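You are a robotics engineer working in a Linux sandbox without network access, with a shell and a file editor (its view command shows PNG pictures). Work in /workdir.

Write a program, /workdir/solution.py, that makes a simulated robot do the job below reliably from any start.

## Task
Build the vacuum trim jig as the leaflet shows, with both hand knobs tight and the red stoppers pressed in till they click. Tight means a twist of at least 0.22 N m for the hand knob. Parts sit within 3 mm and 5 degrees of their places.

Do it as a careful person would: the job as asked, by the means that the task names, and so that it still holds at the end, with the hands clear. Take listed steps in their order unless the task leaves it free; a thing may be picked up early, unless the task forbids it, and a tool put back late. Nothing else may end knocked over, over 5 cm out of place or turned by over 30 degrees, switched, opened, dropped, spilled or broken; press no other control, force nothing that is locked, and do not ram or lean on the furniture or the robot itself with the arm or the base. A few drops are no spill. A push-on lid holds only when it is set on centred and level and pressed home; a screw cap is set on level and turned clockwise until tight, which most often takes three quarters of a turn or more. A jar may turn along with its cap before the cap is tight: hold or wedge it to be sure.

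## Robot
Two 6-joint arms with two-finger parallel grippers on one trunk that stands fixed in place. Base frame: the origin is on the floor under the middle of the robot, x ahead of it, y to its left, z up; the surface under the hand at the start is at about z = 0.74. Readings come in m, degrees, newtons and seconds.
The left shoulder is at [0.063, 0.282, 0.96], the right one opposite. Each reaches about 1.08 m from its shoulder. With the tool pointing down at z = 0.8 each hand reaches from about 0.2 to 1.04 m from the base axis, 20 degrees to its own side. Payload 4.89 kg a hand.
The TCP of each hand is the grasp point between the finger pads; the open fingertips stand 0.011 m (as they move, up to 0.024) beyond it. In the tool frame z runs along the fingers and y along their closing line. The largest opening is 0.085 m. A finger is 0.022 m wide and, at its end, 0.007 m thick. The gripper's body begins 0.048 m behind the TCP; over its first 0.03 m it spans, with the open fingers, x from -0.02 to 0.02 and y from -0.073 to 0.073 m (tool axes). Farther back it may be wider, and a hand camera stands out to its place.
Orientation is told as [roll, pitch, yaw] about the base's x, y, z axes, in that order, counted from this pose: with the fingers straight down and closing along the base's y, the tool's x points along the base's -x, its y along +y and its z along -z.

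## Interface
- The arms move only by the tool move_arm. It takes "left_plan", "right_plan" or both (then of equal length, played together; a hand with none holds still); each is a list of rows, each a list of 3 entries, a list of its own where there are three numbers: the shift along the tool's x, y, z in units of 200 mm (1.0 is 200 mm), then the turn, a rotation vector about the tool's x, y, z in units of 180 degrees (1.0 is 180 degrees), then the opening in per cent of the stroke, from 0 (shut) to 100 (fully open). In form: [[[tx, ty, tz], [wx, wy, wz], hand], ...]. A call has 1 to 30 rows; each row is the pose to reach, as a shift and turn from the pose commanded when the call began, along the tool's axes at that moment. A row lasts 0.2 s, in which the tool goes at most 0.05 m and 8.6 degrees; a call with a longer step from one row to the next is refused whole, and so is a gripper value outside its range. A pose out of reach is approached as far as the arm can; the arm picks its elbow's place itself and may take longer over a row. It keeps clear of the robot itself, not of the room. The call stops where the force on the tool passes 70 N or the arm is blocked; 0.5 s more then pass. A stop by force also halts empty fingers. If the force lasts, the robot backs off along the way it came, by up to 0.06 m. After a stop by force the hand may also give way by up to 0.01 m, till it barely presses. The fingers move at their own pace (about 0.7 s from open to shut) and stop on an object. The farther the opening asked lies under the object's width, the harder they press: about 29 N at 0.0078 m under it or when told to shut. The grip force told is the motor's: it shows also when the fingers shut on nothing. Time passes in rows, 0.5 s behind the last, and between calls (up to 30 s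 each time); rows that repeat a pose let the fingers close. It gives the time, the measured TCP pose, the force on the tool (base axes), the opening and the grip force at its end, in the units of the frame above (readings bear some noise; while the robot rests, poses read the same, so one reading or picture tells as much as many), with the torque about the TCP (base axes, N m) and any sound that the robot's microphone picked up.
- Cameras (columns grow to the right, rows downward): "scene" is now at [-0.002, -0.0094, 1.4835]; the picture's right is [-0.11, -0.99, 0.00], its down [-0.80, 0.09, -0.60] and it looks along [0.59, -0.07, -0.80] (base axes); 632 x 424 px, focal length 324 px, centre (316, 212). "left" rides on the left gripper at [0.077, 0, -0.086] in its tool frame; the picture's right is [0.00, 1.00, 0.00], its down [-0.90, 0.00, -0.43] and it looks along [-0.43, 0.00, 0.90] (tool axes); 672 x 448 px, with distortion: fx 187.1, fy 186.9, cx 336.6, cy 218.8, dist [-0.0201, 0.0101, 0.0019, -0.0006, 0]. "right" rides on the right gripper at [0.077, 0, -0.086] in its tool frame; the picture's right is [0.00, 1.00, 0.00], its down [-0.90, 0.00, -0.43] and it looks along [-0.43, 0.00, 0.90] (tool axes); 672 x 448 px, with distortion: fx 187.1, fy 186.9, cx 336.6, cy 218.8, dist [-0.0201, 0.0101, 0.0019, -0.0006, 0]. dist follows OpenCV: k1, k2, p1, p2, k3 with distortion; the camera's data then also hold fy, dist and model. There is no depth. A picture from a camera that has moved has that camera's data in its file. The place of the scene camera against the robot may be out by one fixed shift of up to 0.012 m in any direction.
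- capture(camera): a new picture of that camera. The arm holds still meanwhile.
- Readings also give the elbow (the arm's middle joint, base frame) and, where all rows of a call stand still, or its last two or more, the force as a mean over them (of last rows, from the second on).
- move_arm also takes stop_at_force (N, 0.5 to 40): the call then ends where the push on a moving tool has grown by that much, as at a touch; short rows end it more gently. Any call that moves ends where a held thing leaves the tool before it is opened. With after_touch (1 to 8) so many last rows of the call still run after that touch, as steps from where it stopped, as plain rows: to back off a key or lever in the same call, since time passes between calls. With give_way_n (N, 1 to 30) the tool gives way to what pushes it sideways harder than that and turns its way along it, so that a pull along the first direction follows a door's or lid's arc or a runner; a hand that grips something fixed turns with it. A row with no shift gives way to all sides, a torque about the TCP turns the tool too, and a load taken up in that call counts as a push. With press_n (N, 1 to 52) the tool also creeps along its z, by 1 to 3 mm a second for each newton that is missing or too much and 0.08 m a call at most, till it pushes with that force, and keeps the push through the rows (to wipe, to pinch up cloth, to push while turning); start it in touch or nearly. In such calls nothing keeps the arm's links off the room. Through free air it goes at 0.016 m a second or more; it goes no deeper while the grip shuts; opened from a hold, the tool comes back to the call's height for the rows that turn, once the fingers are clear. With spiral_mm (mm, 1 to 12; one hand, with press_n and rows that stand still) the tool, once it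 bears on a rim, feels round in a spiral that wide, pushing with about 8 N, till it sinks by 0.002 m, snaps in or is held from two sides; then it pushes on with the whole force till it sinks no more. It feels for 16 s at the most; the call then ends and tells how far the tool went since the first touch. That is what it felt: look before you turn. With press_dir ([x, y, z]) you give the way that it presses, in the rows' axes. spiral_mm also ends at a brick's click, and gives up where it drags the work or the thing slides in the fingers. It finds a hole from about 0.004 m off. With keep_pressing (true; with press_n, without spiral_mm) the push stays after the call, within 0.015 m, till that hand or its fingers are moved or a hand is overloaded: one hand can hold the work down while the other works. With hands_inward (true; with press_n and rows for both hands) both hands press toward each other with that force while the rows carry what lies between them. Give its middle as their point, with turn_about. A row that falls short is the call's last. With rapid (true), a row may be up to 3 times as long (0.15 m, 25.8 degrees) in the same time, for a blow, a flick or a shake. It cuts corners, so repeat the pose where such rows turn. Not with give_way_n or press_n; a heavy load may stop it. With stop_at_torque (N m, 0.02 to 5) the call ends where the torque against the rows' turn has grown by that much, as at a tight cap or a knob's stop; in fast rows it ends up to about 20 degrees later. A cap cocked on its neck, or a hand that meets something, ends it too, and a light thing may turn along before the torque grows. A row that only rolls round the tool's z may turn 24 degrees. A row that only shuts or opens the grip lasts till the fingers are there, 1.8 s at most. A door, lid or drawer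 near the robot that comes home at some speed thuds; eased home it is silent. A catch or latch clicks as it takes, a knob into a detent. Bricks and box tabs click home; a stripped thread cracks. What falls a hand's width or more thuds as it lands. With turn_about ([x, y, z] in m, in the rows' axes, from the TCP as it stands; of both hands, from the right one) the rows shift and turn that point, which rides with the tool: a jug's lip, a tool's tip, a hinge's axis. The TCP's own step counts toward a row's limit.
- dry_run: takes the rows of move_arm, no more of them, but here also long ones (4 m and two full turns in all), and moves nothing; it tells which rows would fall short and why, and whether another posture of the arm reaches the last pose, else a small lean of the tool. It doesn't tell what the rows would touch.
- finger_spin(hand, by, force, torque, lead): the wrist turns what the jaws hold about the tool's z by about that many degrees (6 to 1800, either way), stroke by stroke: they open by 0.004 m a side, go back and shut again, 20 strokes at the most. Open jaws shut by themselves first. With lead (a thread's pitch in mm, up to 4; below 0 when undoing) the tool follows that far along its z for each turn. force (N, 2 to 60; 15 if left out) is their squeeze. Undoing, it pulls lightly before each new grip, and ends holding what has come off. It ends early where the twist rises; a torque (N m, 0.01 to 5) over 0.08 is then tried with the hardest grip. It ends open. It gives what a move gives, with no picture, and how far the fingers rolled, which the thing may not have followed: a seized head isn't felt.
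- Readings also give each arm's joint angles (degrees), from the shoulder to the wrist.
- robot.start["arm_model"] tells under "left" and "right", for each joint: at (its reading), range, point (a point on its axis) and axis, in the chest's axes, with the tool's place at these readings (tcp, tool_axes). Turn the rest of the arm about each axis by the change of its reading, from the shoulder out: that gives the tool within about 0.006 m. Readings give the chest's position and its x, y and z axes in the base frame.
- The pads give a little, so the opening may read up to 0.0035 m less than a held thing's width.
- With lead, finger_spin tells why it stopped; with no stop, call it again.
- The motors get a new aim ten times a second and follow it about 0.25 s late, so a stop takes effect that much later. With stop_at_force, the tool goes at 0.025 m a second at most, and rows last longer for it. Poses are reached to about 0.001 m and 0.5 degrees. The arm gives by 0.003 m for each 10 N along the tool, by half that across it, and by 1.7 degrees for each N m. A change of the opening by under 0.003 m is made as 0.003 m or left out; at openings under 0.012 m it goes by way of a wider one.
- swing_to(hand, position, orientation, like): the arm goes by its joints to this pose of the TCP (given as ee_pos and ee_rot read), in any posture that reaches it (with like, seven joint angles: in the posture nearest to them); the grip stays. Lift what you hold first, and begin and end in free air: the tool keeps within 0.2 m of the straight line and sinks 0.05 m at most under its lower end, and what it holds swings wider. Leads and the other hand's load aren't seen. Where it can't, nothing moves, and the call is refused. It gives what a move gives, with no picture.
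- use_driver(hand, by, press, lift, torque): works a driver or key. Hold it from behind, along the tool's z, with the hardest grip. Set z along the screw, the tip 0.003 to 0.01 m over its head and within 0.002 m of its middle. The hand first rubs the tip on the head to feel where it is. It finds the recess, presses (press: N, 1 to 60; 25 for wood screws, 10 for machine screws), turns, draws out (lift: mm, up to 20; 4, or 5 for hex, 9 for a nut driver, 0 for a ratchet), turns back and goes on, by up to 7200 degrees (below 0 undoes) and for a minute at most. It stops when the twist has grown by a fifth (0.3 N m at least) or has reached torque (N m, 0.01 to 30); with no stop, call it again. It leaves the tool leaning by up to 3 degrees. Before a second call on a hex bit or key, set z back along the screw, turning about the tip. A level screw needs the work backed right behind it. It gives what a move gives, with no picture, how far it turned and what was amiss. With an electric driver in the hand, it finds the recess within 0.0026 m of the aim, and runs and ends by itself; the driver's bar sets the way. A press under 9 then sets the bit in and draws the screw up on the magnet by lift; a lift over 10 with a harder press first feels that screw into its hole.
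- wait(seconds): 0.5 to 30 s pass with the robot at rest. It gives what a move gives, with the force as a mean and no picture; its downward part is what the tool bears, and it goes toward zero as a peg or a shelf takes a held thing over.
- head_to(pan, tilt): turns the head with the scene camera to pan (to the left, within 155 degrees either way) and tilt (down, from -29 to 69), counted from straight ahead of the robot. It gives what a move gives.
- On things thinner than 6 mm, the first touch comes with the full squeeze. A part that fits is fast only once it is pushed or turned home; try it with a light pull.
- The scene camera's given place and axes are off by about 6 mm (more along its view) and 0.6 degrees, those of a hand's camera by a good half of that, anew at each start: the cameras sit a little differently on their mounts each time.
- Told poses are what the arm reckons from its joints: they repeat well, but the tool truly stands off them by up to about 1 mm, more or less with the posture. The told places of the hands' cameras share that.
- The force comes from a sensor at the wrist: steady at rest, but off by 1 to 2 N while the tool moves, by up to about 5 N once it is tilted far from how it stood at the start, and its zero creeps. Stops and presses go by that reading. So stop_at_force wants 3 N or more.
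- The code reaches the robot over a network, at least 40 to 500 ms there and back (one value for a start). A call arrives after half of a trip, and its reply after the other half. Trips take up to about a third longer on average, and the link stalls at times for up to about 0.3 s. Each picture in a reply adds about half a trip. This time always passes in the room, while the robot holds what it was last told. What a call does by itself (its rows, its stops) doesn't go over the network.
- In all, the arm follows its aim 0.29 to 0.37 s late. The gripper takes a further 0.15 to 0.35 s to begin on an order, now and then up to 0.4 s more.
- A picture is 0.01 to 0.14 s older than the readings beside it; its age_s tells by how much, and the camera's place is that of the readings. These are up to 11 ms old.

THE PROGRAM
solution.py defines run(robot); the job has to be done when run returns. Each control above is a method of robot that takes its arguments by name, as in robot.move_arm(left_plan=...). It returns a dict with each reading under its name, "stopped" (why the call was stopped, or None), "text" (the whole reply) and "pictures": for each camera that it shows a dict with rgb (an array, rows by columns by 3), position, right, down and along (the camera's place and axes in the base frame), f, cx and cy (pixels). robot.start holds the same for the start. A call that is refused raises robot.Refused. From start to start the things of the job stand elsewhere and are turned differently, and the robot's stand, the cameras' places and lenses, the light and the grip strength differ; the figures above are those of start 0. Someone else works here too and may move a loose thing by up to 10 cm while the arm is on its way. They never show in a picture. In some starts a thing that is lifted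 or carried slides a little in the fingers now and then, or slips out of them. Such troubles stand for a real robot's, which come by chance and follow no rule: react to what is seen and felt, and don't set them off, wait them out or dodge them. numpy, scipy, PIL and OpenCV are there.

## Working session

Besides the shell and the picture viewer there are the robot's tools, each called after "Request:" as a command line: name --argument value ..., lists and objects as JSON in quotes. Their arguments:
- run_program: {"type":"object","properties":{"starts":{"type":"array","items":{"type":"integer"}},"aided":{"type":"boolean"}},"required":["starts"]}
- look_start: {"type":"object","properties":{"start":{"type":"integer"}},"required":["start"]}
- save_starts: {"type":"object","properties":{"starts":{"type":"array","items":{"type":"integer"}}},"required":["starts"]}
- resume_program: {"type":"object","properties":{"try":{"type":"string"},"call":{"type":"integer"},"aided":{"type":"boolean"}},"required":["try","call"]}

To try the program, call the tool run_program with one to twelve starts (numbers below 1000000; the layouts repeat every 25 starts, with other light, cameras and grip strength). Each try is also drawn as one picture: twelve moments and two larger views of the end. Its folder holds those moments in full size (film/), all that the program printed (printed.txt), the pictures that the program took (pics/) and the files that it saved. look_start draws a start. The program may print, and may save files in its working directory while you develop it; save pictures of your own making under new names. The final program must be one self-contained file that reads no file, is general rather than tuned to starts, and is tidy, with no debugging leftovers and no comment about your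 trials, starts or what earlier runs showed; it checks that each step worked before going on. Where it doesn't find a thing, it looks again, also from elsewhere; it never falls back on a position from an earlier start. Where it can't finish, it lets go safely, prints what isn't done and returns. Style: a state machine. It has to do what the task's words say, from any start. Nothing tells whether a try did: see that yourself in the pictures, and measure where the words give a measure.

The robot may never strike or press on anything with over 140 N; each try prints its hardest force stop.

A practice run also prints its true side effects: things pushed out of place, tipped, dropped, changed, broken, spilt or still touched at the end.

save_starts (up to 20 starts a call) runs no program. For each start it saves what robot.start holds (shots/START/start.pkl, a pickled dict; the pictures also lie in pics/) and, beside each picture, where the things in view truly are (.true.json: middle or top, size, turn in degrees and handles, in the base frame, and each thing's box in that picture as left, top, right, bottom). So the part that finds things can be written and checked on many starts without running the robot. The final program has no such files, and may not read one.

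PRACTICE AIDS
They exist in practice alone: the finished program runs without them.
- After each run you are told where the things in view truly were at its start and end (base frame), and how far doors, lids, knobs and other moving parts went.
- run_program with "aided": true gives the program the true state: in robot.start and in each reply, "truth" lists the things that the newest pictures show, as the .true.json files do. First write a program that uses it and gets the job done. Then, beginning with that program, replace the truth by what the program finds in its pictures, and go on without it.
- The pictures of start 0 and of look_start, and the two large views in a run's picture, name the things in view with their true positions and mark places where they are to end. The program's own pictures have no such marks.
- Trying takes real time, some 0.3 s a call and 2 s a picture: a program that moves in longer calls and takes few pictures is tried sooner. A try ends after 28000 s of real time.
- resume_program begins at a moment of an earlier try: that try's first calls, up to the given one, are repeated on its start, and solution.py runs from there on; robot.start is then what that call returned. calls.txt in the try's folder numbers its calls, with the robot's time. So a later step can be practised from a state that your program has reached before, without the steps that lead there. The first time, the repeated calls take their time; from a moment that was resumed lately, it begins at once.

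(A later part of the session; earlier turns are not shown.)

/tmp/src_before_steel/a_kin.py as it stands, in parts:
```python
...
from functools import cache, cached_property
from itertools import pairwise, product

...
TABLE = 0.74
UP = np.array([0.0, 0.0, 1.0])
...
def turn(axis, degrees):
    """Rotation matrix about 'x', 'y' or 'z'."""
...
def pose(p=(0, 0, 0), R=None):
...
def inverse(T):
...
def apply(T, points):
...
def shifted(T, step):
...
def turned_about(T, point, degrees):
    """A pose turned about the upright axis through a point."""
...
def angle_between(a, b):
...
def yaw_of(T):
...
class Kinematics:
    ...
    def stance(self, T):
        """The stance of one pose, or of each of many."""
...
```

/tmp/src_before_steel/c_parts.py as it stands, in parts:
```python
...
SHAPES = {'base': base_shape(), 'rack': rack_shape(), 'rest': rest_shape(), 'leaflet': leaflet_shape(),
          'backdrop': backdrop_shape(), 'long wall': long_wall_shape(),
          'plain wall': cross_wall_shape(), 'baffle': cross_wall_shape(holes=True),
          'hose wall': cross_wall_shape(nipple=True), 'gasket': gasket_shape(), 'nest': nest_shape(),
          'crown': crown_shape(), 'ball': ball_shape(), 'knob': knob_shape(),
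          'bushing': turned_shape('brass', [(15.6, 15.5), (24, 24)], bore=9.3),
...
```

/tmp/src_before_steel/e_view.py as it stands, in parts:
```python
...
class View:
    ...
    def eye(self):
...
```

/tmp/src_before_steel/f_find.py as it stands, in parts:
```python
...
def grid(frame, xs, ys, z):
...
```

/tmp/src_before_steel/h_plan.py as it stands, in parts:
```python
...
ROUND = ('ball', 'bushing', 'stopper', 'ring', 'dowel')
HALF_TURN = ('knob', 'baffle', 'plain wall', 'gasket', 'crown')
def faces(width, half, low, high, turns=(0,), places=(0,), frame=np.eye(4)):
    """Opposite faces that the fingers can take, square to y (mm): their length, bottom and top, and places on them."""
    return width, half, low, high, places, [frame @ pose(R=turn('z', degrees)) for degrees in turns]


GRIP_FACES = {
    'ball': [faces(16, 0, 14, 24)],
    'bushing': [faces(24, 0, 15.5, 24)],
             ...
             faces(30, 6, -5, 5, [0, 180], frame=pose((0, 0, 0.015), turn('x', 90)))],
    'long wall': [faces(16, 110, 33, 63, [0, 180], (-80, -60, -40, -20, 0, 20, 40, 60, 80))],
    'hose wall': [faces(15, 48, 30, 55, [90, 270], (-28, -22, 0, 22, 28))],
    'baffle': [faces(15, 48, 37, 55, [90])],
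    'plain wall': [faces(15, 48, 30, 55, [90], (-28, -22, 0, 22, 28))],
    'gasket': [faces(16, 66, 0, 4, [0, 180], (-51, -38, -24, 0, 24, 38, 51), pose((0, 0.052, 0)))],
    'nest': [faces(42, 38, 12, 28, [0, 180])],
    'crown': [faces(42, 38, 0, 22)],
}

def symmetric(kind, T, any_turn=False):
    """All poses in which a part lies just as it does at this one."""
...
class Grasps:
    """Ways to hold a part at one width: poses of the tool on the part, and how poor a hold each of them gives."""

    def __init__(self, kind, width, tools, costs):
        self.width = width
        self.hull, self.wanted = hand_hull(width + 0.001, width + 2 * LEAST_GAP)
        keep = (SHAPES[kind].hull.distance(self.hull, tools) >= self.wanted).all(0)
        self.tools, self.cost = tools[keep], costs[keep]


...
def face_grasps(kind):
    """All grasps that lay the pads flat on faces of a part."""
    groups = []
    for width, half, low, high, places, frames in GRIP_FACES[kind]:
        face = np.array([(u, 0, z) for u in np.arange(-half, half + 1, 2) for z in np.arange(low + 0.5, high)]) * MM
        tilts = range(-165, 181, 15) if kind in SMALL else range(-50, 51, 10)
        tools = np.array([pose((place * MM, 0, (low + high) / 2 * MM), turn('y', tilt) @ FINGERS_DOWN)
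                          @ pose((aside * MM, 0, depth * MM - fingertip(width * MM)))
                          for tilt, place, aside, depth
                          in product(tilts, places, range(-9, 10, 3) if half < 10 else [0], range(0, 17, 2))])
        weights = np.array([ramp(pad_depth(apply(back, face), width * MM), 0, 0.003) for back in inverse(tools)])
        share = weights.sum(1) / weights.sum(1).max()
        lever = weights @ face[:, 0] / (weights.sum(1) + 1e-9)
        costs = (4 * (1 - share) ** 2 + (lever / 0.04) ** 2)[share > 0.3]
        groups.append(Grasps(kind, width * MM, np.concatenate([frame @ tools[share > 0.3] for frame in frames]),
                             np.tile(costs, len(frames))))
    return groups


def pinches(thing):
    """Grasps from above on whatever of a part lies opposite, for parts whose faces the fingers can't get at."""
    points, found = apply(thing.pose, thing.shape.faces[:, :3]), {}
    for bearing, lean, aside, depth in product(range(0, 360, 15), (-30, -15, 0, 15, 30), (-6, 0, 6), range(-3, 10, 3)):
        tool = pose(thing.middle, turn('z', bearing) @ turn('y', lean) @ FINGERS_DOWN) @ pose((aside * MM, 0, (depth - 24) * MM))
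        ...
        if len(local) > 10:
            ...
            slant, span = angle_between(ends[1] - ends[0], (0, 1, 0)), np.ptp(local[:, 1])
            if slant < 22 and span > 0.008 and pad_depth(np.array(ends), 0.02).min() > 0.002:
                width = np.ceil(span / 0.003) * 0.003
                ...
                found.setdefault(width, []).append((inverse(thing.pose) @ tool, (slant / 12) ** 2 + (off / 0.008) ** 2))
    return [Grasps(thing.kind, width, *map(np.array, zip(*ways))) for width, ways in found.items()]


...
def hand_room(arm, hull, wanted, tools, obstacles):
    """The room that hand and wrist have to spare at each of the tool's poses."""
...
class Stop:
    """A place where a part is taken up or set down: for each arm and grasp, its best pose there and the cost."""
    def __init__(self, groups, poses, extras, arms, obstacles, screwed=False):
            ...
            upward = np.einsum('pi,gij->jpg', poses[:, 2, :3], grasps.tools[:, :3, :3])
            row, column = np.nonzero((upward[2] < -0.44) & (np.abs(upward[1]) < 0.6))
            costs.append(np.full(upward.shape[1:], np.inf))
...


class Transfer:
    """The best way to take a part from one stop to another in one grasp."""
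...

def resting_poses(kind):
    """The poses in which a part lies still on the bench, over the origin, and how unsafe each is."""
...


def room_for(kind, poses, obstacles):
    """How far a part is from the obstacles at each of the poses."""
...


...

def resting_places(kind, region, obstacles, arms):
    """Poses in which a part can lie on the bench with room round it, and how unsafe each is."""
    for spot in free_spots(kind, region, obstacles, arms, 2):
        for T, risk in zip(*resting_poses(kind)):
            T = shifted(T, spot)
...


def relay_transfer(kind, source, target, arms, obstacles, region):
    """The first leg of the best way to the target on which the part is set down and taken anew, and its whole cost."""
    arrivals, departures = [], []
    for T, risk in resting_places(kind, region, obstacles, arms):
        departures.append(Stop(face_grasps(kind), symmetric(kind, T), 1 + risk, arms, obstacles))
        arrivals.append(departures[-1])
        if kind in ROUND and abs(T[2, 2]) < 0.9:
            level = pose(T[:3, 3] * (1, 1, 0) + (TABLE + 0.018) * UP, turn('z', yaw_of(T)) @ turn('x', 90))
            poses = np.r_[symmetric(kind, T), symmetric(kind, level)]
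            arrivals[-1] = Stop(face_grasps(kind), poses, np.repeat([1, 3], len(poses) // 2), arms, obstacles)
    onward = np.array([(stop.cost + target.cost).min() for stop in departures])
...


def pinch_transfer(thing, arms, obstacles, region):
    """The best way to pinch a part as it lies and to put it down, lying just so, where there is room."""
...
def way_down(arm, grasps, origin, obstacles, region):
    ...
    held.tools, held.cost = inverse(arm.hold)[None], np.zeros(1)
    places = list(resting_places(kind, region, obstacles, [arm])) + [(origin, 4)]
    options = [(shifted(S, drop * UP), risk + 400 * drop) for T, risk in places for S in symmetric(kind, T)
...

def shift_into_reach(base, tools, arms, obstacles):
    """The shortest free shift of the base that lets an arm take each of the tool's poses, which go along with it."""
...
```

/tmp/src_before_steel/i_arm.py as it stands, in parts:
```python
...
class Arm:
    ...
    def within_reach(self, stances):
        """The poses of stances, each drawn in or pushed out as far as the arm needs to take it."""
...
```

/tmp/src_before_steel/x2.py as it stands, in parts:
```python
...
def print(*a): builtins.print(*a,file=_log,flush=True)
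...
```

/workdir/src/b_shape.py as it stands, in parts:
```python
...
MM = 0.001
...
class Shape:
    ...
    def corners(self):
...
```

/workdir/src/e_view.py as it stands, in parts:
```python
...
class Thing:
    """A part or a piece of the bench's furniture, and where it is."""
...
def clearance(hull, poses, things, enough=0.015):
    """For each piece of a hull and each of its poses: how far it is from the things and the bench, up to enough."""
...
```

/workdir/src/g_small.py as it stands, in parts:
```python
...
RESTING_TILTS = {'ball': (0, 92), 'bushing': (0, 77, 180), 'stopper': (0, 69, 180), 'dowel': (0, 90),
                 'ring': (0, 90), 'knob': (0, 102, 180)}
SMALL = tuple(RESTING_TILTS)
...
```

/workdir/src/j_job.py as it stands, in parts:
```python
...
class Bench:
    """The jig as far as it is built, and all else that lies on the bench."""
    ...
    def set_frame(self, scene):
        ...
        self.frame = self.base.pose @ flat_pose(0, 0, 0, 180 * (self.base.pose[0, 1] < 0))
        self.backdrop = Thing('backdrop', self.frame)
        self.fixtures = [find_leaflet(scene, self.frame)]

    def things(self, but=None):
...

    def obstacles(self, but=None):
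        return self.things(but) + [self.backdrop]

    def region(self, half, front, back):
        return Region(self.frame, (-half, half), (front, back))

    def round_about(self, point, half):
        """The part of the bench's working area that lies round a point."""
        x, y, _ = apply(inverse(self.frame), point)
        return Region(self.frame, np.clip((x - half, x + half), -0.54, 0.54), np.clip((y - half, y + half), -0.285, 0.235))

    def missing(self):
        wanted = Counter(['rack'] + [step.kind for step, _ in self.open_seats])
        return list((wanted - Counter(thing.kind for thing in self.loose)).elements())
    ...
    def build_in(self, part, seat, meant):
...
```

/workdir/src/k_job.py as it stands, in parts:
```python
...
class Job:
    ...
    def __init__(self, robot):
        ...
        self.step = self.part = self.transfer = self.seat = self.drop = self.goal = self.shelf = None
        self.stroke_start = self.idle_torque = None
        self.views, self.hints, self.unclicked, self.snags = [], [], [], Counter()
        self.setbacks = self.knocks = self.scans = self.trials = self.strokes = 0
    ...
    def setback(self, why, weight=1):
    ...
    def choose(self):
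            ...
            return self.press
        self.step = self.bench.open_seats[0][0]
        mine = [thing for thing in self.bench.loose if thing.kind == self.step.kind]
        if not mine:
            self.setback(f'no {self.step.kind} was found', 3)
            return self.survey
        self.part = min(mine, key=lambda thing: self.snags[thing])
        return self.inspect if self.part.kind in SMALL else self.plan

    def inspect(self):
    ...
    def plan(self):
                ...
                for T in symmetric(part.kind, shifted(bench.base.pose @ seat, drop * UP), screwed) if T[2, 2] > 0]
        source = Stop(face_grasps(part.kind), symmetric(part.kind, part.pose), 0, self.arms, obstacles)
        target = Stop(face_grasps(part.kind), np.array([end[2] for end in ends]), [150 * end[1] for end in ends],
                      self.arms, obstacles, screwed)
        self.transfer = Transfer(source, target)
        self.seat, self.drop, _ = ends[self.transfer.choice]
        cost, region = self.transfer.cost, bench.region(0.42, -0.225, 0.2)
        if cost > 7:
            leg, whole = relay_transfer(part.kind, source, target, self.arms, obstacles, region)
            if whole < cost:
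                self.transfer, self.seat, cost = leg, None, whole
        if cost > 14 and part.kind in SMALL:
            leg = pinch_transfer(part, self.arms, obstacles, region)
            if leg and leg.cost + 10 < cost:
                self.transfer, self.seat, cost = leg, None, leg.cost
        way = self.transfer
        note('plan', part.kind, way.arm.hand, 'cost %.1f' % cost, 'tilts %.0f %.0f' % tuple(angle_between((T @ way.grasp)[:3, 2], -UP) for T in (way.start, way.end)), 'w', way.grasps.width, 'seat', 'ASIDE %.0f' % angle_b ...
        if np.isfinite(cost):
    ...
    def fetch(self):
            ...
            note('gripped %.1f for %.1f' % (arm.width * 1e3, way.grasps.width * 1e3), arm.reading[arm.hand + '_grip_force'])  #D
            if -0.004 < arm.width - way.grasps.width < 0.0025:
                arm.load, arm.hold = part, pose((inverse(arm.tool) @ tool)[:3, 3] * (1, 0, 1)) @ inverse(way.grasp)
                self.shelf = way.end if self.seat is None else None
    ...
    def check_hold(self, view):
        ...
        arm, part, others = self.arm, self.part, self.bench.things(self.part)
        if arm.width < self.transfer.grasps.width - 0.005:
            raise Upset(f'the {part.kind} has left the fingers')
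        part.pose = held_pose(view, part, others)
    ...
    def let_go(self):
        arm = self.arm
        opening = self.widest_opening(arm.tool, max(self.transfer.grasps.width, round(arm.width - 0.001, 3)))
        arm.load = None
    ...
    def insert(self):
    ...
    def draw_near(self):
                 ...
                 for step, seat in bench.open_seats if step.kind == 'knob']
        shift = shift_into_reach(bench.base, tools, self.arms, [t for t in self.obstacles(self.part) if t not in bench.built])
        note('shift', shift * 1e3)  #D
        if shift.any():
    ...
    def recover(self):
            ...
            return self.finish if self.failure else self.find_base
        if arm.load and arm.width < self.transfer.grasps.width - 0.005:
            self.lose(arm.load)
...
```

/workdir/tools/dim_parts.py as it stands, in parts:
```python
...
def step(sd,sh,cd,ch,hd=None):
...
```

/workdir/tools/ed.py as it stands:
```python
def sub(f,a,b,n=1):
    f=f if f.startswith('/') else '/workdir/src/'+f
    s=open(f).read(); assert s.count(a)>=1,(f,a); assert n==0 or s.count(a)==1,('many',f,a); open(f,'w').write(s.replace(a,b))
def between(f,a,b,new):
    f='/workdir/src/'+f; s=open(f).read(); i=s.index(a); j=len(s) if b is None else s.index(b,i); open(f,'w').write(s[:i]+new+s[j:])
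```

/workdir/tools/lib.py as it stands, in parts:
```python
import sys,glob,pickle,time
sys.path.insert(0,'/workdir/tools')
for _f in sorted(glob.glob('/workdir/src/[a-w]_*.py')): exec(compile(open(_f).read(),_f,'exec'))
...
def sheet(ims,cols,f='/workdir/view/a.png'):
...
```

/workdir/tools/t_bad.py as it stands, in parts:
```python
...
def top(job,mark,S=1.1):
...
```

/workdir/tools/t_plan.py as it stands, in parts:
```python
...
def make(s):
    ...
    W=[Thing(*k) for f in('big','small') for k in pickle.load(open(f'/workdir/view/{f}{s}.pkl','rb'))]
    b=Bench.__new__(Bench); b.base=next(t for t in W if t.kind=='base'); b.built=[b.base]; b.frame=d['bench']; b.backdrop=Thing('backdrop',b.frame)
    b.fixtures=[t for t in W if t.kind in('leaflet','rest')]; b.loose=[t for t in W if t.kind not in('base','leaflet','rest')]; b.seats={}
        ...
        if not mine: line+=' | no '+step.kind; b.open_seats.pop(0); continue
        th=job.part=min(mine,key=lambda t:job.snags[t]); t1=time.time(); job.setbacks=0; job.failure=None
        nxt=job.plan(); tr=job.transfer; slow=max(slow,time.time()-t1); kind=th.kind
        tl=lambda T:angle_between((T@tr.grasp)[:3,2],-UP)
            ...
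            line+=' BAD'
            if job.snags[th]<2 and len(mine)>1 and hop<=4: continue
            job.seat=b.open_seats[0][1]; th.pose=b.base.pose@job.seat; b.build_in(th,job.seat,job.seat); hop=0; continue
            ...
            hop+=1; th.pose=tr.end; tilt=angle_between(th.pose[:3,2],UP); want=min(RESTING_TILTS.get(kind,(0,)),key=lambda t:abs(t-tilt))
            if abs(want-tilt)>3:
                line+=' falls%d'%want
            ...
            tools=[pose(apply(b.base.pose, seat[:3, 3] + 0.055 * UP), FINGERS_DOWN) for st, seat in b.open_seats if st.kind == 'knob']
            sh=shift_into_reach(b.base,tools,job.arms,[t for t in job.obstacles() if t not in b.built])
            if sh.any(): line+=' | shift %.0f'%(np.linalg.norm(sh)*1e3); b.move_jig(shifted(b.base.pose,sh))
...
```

```bash
cd /workdir; export OMP_NUM_THREADS=1 OPENBLAS_NUM_THREADS=1; cat > /tmp/p.py <<'E'
import sys; sys.path.insert(0,'/workdir/tools')
from ed import *
sub('h_plan.py',"""GRIP_FACES = {
""",'''def toppled_faces(width, thickness, half, frame, places):
    """The top and bottom faces of a slab, for taking it from either side once it has toppled."""
    return [faces(width, half, -thickness / 2, thickness / 2, places=places,
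                  frame=frame @ pose((0, 0, width / 2 * MM), turn('x', side))) for side in (-90, 90)]


TOPPLED_WALL = toppled_faces(55, 15, 48, pose(R=turn('z', 90)), (-28, -14, 0, 14, 28))
GRIP_FACES = {
''')
sub('h_plan.py',"""(-80, -60, -40, -20, 0, 20, 40, 60, 80))],
    'hose wall': [faces(15, 48, 30, 55, [90, 270], (-28, -22, 0, 22, 28))],
    'baffle': [faces(15, 48, 37, 55, [90])],
    'plain wall': [faces(15, 48, 30, 55, [90], (-28, -22, 0, 22, 28))],
""","""range(-80, 81, 20)),
                  *toppled_faces(63, 16, 110, np.eye(4), (-50, -25, 25, 50))],
    'hose wall': [faces(15, 48, 30, 55, [90, 270], (-28, -22, 0, 22, 28)), *TOPPLED_WALL],
    'baffle': [faces(15, 48, 37, 55, [90], (-14, 0, 14)), *TOPPLED_WALL],
    'plain wall': [faces(15, 48, 30, 55, [90], (-28, -22, 0, 22, 28)), *TOPPLED_WALL],
""")
sub('h_plan.py',"""    'crown': [faces(42, 38, 0, 22)],
""","""    'crown': [faces(42, 38, 0, 22), faces(42, 38, 0, 22, frame=pose((0, 0, 0.022), turn('x', 180))),
              *toppled_faces(22, 42, 38, np.eye(4), [0])],
""")
sub('h_plan.py',"""    return width, half, low, high, places, [frame @ pose(R=turn('z', degrees)) for degrees in turns]
""","""    return width, half, low, high, places, [frame @ pose(R=turn('z', degrees)) for degrees in turns]
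""")
sub('h_plan.py',"""def toppled_faces(width, thickness, half, frame, places):
    \"\"\"The top and bottom faces of a slab, for taking it from either side once it has toppled.\"\"\"
    return [faces(width, half, -thickness / 2, thickness / 2, places=places,
                  frame=frame""","""def toppled_faces(width, thickness, half, frame, places):
    \"\"\"The top and bottom faces of a slab, for taking it from either side once it has toppled.\"\"\"
    return [faces(width, half, -thickness / 2, thickness / 2, (0, 180), places,
                  frame""")
sub('h_plan.py',"else range(-50, 51, 10)","else range(-50, 51, 5 if kind == 'gasket' else 10)\n        depths = range(5) if kind == 'gasket' else range(-6 if kind == 'dowel' else 0, 17, 2)")
sub('h_plan.py',"else [0], range(0, 17, 2))])","else [0], depths)])")
sub('h_plan.py',"""        costs = (4 * (1 - share) ** 2 + (lever / 0.04) ** 2)[share > 0.3]
        groups.append(Grasps(kind, width * MM, np.concatenate([frame @ tools[share > 0.3] for frame in frames]),
                             np.tile(costs, len(frames))))
""","""        costs, firm = 4 * (1 - share) ** 2 + (lever / 0.04) ** 2, share > (0.12 if kind == 'dowel' else 0.3)
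        costs += 20 * np.maximum(0.3 - share, 0)
        groups.append(Grasps(kind, width * MM, np.concatenate([frame @ tools[firm] for frame in frames]),
                             np.tile(costs[firm], len(frames))))
""")
sub('h_plan.py',"if slant < 22 and span","if slant < 38 and span")
sub('h_plan.py',"(np.abs(upward[1]) < 0.6))","(np.abs(upward[1]) < 0.76))")
between('h_plan.py',"def resting_poses(kind):","def room_for(",'''def resting_poses(kind, toppled):
    """The poses in which a part lies still over the origin, and how unsafe each is; a toppled slab may stand on end."""
    poses, risks, shape = [], [], SHAPES[kind]
    across = 'y' if kind in ('long wall', 'crown') else 'x'
    for tilt in RESTING_TILTS.get(kind, (0, 90, -90) if toppled and kind not in ('gasket', 'nest') else (0,)):
        for yaw in range(0, 360 if tilt % 180 or kind not in HALF_TURN else 180, 360 if kind in ROUND and not tilt % 180 else 30):
            R = turn('z', yaw) @ turn(across, tilt)
            poses.append(pose(-R @ shape.middle * (1, 1, 0) - (shape.corners @ R[2]).min() * UP, R))
            risks.append({'ball': 2, 'dowel': 1, 'gasket': 6}.get(kind, 0) if tilt == 0 else 3 * (kind not in SMALL))
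    return poses, risks


''')
sub('h_plan.py',"def resting_places(kind, region, obstacles, arms):","def resting_places(kind, origin, region, obstacles, arms):")
sub('h_plan.py','"""Poses in which a part can lie on the bench with room round it, and how unsafe each is."""','"""Poses in which a part, taken up at origin, can lie on the bench with room round it, and how unsafe each is."""')
sub('h_plan.py',"zip(*resting_poses(kind)):","zip(*resting_poses(kind, origin[2, 2] < 0.9)):")
sub('h_plan.py',"""    for T, risk in resting_places(kind, region, obstacles, arms):
        departures""","""    for T, risk in resting_places(kind, source.poses[0], region, obstacles, arms):
        departures""")
sub('h_plan.py',"""        if kind in ROUND and abs(T[2, 2]) < 0.9:
            level = pose(T[:3, 3] * (1, 1, 0) + (TABLE + 0.018) * UP, turn('z', yaw_of(T)) @ turn('x', 90))
            poses = np.r_[symmetric(kind, T), symmetric(kind, level)]
""","""        if kind == 'gasket' or kind in ROUND and abs(T[2, 2]) < 0.9:
            level = pose(T[:3, 3] * (1, 1, 0) + (TABLE + 0.018) * UP, turn('z', yaw_of(T)) @ turn('x', 90))
            poses = np.r_[symmetric(kind, T), symmetric(kind, shifted(T, 0.008 * UP) if kind == 'gasket' else level)]
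""")
sub('h_plan.py',"list(resting_places(kind, region, obstacles, [arm]))","list(resting_places(kind, origin, region, obstacles, [arm]))")
between('h_plan.py',"def shift_into_reach(",None,'''def shift_into_reach(base, home, tools, arms, obstacles):
    """The shortest free shift of the base that lets an arm take each of the tool's poses, which go along with it.

    The base stays within 46 mm of its home.
    """
    steps = np.arange(-46, 47) * MM
    shifts = grid(np.eye(4), steps, steps, 0).reshape(-1, 3)
    shifts = shifts[np.argsort(np.linalg.norm(shifts, axis=1))]
    shifts = shifts[np.linalg.norm(base.pose[:3, 3] + shifts - home, axis=1) < 0.046]
    moved = np.array([pose(shift) for shift in shifts])[:, None] @ tools
    slack = np.max([arm.kinematics.slack(arm.kinematics.stance(moved)) for arm in arms], 0)
    for shift in shifts[slack.min(1) > 0.003]:
        room = room_for('base', np.array([shifted(base.pose, share * shift) for share in np.linspace(0, 1, 6)]), obstacles)
        if room.min() >= min(room[0], 0.004):
            return shift
    return np.zeros(3)
''')
sub('k_job.py',"""        shift = shift_into_reach(bench.base, tools, self.arms, [t for t in self.obstacles(self.part) if t not in bench.built])
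""","""        others = [thing for thing in self.obstacles(self.part) if thing not in bench.built]
        shift = shift_into_reach(bench.base, bench.frame[:3, 3], np.array(tools), self.arms, others)
""")
sub('j_job.py',"""        self.backdrop = Thing('backdrop', self.frame)
""","")
sub('j_job.py',"""    def obstacles(self, but=None):
        return self.things(but) + [self.backdrop]
""",'''    def obstacles(self, but=None):
        """What the hands keep clear of; the backdrop gives way as far as a part lies within it."""
        depth = max([apply(inverse(self.frame), thing.corners)[:, 1].max() for thing in self.loose if thing is but], default=0)
        return self.things(but) + [Thing('backdrop', self.frame @ pose((0, np.clip(depth - 0.2, 0, 0.07), 0)))]

    def step_for(self, part):
        return next((step for step, _ in self.open_seats if step.kind == part.kind), None)

    def foreseen(self, part):
        """The parts that are to be built in before a part's turn comes, as they will stand then."""
        earlier = takewhile(lambda entry: entry[0].kind != part.kind, self.open_seats)
        return [Thing(step.kind, self.base.pose @ seat) for step, seat in earlier]
''')
sub('a_kin.py',"import pairwise, product","import pairwise, product, takewhile")
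sub('k_job.py',"""        self.step = self.bench.open_seats[0][0]
        mine = [thing for thing in self.bench.loose if thing.kind == self.step.kind]
        if not mine:
            self.setback(f'no {self.step.kind} was found', 3)
            return self.survey
        self.part = min(mine, key=lambda thing: self.snags[thing])
        return self.inspect if self.part.kind in SMALL else self.plan
""",'''        kind = self.bench.open_seats[0][0].kind
        mine = [thing for thing in self.bench.loose if self.shut_in(thing)] or [t for t in self.bench.loose if t.kind == kind]
        if not mine:
            self.setback(f'no {kind} was found', 3)
            return self.survey
        self.part = min(mine, key=lambda thing: self.snags[thing])
        self.step = self.bench.step_for(self.part)
        return self.inspect if self.part.kind in SMALL else self.plan

    def shut_in(self, part):
        """Whether the jig will have grown to keep the hands from a part when its turn comes: it is then moved early."""
        bench = self.bench
        if part in self.within_reach or not bench.step_for(part) or not bench.foreseen(part):
            return False
        fixed = [thing for thing in self.obstacles(part) if thing not in bench.loose]
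        costs = (Stop(face_grasps(part.kind), symmetric(part.kind, part.pose), 0, self.arms, fixed + more).cost.min()
                 for more in (bench.foreseen(part), []))
        if self.snags[part] < 2 and (then := next(costs)) > 5 and then > next(costs) + 4:
            return True
        self.within_reach.add(part)
        return False
''')
sub('k_job.py',"self.views, self.hints, self.unclicked, self.snags = [], [], [], Counter()","self.views, self.hints, self.unclicked, self.within_reach, self.snags = [], [], [], set(), Counter()")
between('k_job.py',"        source = Stop(face_grasps(part.kind), symmetric(part.kind, part.pose), 0, self.arms, obstacles)\n        target","        way = self.transfer\n",'''        source = Stop(face_grasps(part.kind), symmetric(part.kind, part.pose), 0, self.arms, obstacles)
        early, obstacles = bench.foreseen(part), obstacles + bench.foreseen(part)
        target = Stop(face_grasps(part.kind), np.array([end[2] for end in ends]), [150 * end[1] for end in ends],
                      self.arms, obstacles, screwed)
        self.transfer = Transfer(source, target)
        self.seat, self.drop, _ = ends[self.transfer.choice]
        cost, region = np.inf if early else self.transfer.cost, bench.region(0.42, -0.225, 0.2)
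        if cost > 7 and np.isfinite(source.cost.min() + target.cost.min()):
            leg, whole = relay_transfer(part.kind, source, target, self.arms, obstacles, region)
            if whole < cost:
                self.transfer, self.seat, cost = leg, None, whole
        if cost > 14 and part.kind in SMALL and np.isfinite(target.cost.min()) and source.cost.min() > 4:
            leg = pinch_transfer(part, self.arms, self.obstacles(part), region)
            if leg and leg.cost + 10 < cost:
                self.transfer, self.seat, cost = leg, None, leg.cost
''')
sub('k_job.py',"""            if -0.004 < arm.width - way.grasps.width < 0.0025:
                arm.load,""","""            if max(way.grasps.width - way.grasps.leeway, 0.004) < arm.width < way.grasps.width + 0.0025:
                self.grip = arm.width
                arm.load,""")
sub('k_job.py',"self.stroke_start = self.idle_torque = None","self.grip = self.stroke_start = self.idle_torque = None")
sub('k_job.py',"        if arm.width < self.transfer.grasps.width - 0.005:\n            raise","        if arm.width < self.grip - 0.004:\n            raise")
sub('k_job.py',"if arm.load and arm.width < self.transfer.grasps.width - 0.005:","if arm.load and arm.width < self.grip - 0.004:")
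sub('k_job.py',"max(self.transfer.grasps.width, round(arm.width - 0.001, 3)))","round(arm.width + 0.001, 3))")
sub('h_plan.py','''    """Ways to hold a part at one width: poses of the tool on the part, and how poor a hold each of them gives."""

    def __init__(self, kind, width, tools, costs):
        self.width = width
''','''    """Ways to hold a part at one width, or up to leeway under it: poses of the tool on the part, and how poor each is."""

    def __init__(self, kind, width, tools, costs, leeway=0.004):
        self.width, self.leeway = width, leeway
''')
sub('h_plan.py',"*map(np.array, zip(*ways))) for","*map(np.array, zip(*ways)), 0.012) for")
sub('/workdir/tools/t_plan.py',"b.backdrop=Thing('backdrop',b.frame)","pass")
sub('/workdir/tools/t_plan.py',"shift_into_reach(b.base,tools,","shift_into_reach(b.base,b.frame[:3,3],np.array(tools),")
sub('/workdir/tools/t_plan.py',"""        th=job.part=min(mine,key=lambda t:job.snags[t]); t1=time.time(); job.setbacks=0; job.failure=None
""","""        t1=time.time(); job.setbacks=0; job.failure=None; job.choose(); th=job.part; early=th.kind!=step.kind; line+=' EARLY'*early
""")
sub('/workdir/tools/t_plan.py',"            if job.snags[th]<2 and len(mine)>1 and hop<=4: continue","            if early or job.snags[th]<2 and len(mine)>1 and hop<=4: continue")
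sub('/workdir/tools/t_plan.py',"            if abs(want-tilt)>3:","            if abs(want-tilt)>3 and kind in SMALL:")
sub('/workdir/tools/t_plan.py',"    b=Bench.__new__","    for t in W:\n        if t.kind in SMALL and t.corners[:,2].min()<TABLE and abs(t.pose[2,2])<0.9: t.pose=shifted(t.pose,(TABLE-t.corners[:,2].min())*UP)\n    b=Bench.__new__")
E
python /tmp/p.py; (python tools/t_plan.py 0 3 12 > /tmp/s1.txt 2>&1 &) ; python tools/t_plan.py 14 16 17 21 > /tmp/s2.txt 2>&1; sleep 5; cat /tmp/s1.txt /tmp/s2.txt
```

```text
0 39s/6  | ball r 6.5 t32/60 | long wall l 1.4 t10/10 R0>0 | knob l 5.7 t57/45 R102>0 | knob r 1.3 t3/3 R102>102 | knob r 5.5 t57/45 R102>0
3 78s/22  | long wall l 1.5 t20/20 R0>0 | gasket l 5.3 t30/30 R0>0 | shift 41 | knob r 7.0 t30/60 R87>0 | knob l 5.5 t57/45 R102>0 | stopper l 1.9 t0/0 R180>180 | stopper r 6.5 t45/45 R180>90 falls69
12 41s/6  | knob r 1.3 t3/3 R102>102 | knob r 5.5 t57/45 R102>0 | stopper l 3.5 t0/0 R69>69
14 75s/18  | knob r 2.7 t12/12 R88>102 | knob r 5.6 t57/45 R102>0 | knob r 5.2 t30/19 R81>102 | knob r 5.6 t57/45 R102>0 | dowel r 2.1 t3/0 R93>90 | dowel r 9.5 t60/30
16 116s/46  EARLY | dowel r 3.2 t30/30 R0>0 | no ball | long wall l 2.3 t30/30 R0>0 | plain wall r 1.1 t0/0 R0>0 | shift 40 | knob l 1.6 t0/0 R180>180 | knob r 5.4 t60/18 R180>102 | knob l 5.5 t57/45 R102>0 | knob l 2.6 t8/12 R89>102 | knob r 5.6 t57/45 R102>0 | stopper l 7.6 t30/45
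17 124s/76  EARLY | ring l 2.8 t15/15 R0>0 | knob l 1.3 t3/3 R102>102 | knob l 5.5 t57/45 R102>0 | knob r 4.5 t19/19 R102>102 | knob r 5.5 t57/45 R102>0
21 43s/6  | plain wall l inf t50/50 BAD | knob l 6.5 t15/63 R180>102 | knob r 5.7 t42/60 R102>0 | knob l 3.2 t34/12 R89>102 | knob r 5.5 t57/45 R102>0
```

```bash
cd /workdir; export OMP_NUM_THREADS=1 OPENBLAS_NUM_THREADS=1; cat > /tmp/p.py <<'E'
import sys; sys.path.insert(0,'/workdir/tools')
from ed import *
sub('h_plan.py',"RESTING_TILTS.get(kind, (0, 90, -90) if toppled and kind not in ('gasket', 'nest') else (0,)):","RESTING_TILTS.get(kind, (0, 90, -90)) if toppled and kind not in ('gasket', 'nest') else (0,):")
E
python /tmp/p.py; cat > /tmp/v.py <<'E'
import sys; sys.path.insert(0,'/workdir/tools')
from t_bad import *
s=21; kind='plain wall'
job=make(s); b=job.bench; th=[t for t in b.loose if t.kind==kind][0]
print(apply(inverse(b.frame),th.middle)*1e3)
while 1:
    src=Stop(face_grasps(kind),symmetric(kind,th.pose),0,job.arms,job.obstacles(th)); fx=Stop(face_grasps(kind),symmetric(kind,th.pose),0,job.arms,[t for t in job.obstacles(th) if t not in b.loose]); print(b.open_seats[0][0].kind,src.cost.min(),fx.cost.min())
    if b.open_seats[0][0].kind==kind: break
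    step,seat=b.open_seats[0]; mine=[t for t in b.loose if t.kind==step.kind]
    mine[0].pose=b.base.pose@seat; b.build_in(mine[0],seat,seat)
sheet([top(job,th,0.8)],1)
E
python /tmp/v.py
```

```text
[-46.39 159.11  27.5 ]
ball inf inf
ball inf inf
bushing inf inf
bushing inf inf
long wall inf inf
long wall inf inf
hose wall inf inf
baffle inf inf
plain wall inf inf
```

View /workdir/view/a.png

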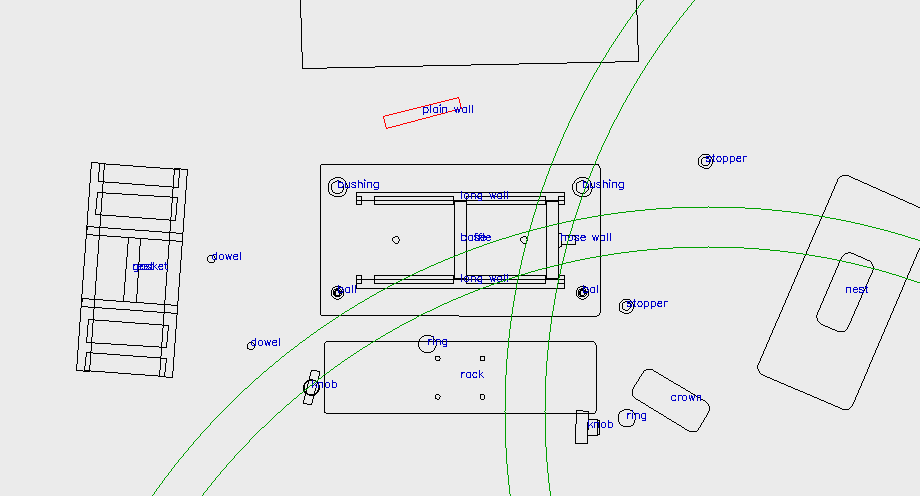

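```bash
cd /workdir; export OMP_NUM_THREADS=1 OPENBLAS_NUM_THREADS=1; cat > /tmp/v.py <<'E'
import sys; sys.path.insert(0,'/workdir/tools')
from t_bad import *
s=21; kind='plain wall'
job=make(s); b=job.bench; th=[t for t in b.loose if t.kind==kind][0]; obs=job.obstacles(th); g=face_grasps(kind)[0]
for yaw in (0,-12,-24):
  tools=np.concatenate([turned_about(T,th.middle,yaw)@g.tools for T in symmetric(kind,th.pose)])
  for a in job.arms:
    st=a.kinematics.stance(tools); sl=np.minimum(a.kinematics.slack(st),a.kinematics.slack(st+(0,0,0.05,0,0,0))); ok=sl>0
    print(yaw,a.hand,'slack max %.0f'%(sl.max()*1e3),ok.sum())
    if ok.any():
        T=tools[ok]; rooms=np.array([hand_room(a,g.hull,g.wanted,T,[o]) for o in obs]); 
        for k in rooms.min(0).argsort()[::-1][:2]: print('   room %.1f'%(rooms[:,k].min()*1e3),obs[rooms[:,k].argmin()].kind,'tilt %.0f'%angle_between(T[k][:3,2],-UP),st[ok][k],'piece',(clearance(g.hull,T[k:k+1],obs)-g.wanted)[:,0].argmin(),(clearance(g.hull,T[k:k+1],obs)-g.wanted).min()*1e3)
E
python /tmp/v.py
```

```text
0 left slack max -107 0
0 right slack max 57 142
   room -19.4 backdrop tilt 30 [  9.     0.96   0.8  -20.15  22.71  46.45] piece 11 6.999999999999999
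   room -19.4 backdrop tilt 30 [   9.      0.96    0.8   -20.15   22.71 -133.55] piece 11 6.999999999999999
-12 left slack max -67 0
-12 right slack max 78 180
   room -3.2 backdrop tilt 30 [ 10.59   0.96   0.8  -24.77  17.49  33.08] piece 11 6.999999999999999
   room -3.2 backdrop tilt 30 [  10.59    0.96    0.8   -24.77   17.49 -146.92] piece 11 6.999999999999999
-24 left slack max -28 0
-24 right slack max 90 198
   room 7.0 base tilt 50 [  10.84    0.96    0.79  -47.28   18.67 -163.53] piece 11 6.999999999999999
   room 7.0 base tilt 50 [  10.8     0.96    0.79  -47.26   18.7  -163.5 ] piece 11 6.999999999999999
```

```bash
cd /workdir; ls; wc -l src/*.py; cat tools/build.sh
```

```text
__pycache__
pics
runs
shots
solution.py
src
start0
tools
view
   152 src/a_kin.py
   211 src/b_shape.py
   161 src/c_parts.py
    45 src/d_hand.py
   369 src/e_view.py
   130 src/f_find.py
   249 src/g_small.py
   293 src/h_plan.py
   179 src/i_arm.py
   196 src/j_job.py
   525 src/k_job.py
    33 src/x1.py
    86 src/x2.py
    30 src/x3.py
    20 src/x4.py
    20 src/x5.py
    14 src/x6.py
    29 src/xlib.py
    39 src/xrig.py
    59 src/y_dev.py
  2840 total
#!/bin/bash
cd /workdir
if [ "$1" = final ]; then cat src/[a-w]_*.py | grep -v '#D$' > solution.py; else cat src/[a-w]_*.py src/y_dev.py $@ > solution.py; fi
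python -m py_compile solution.py && wc -l solution.py
```

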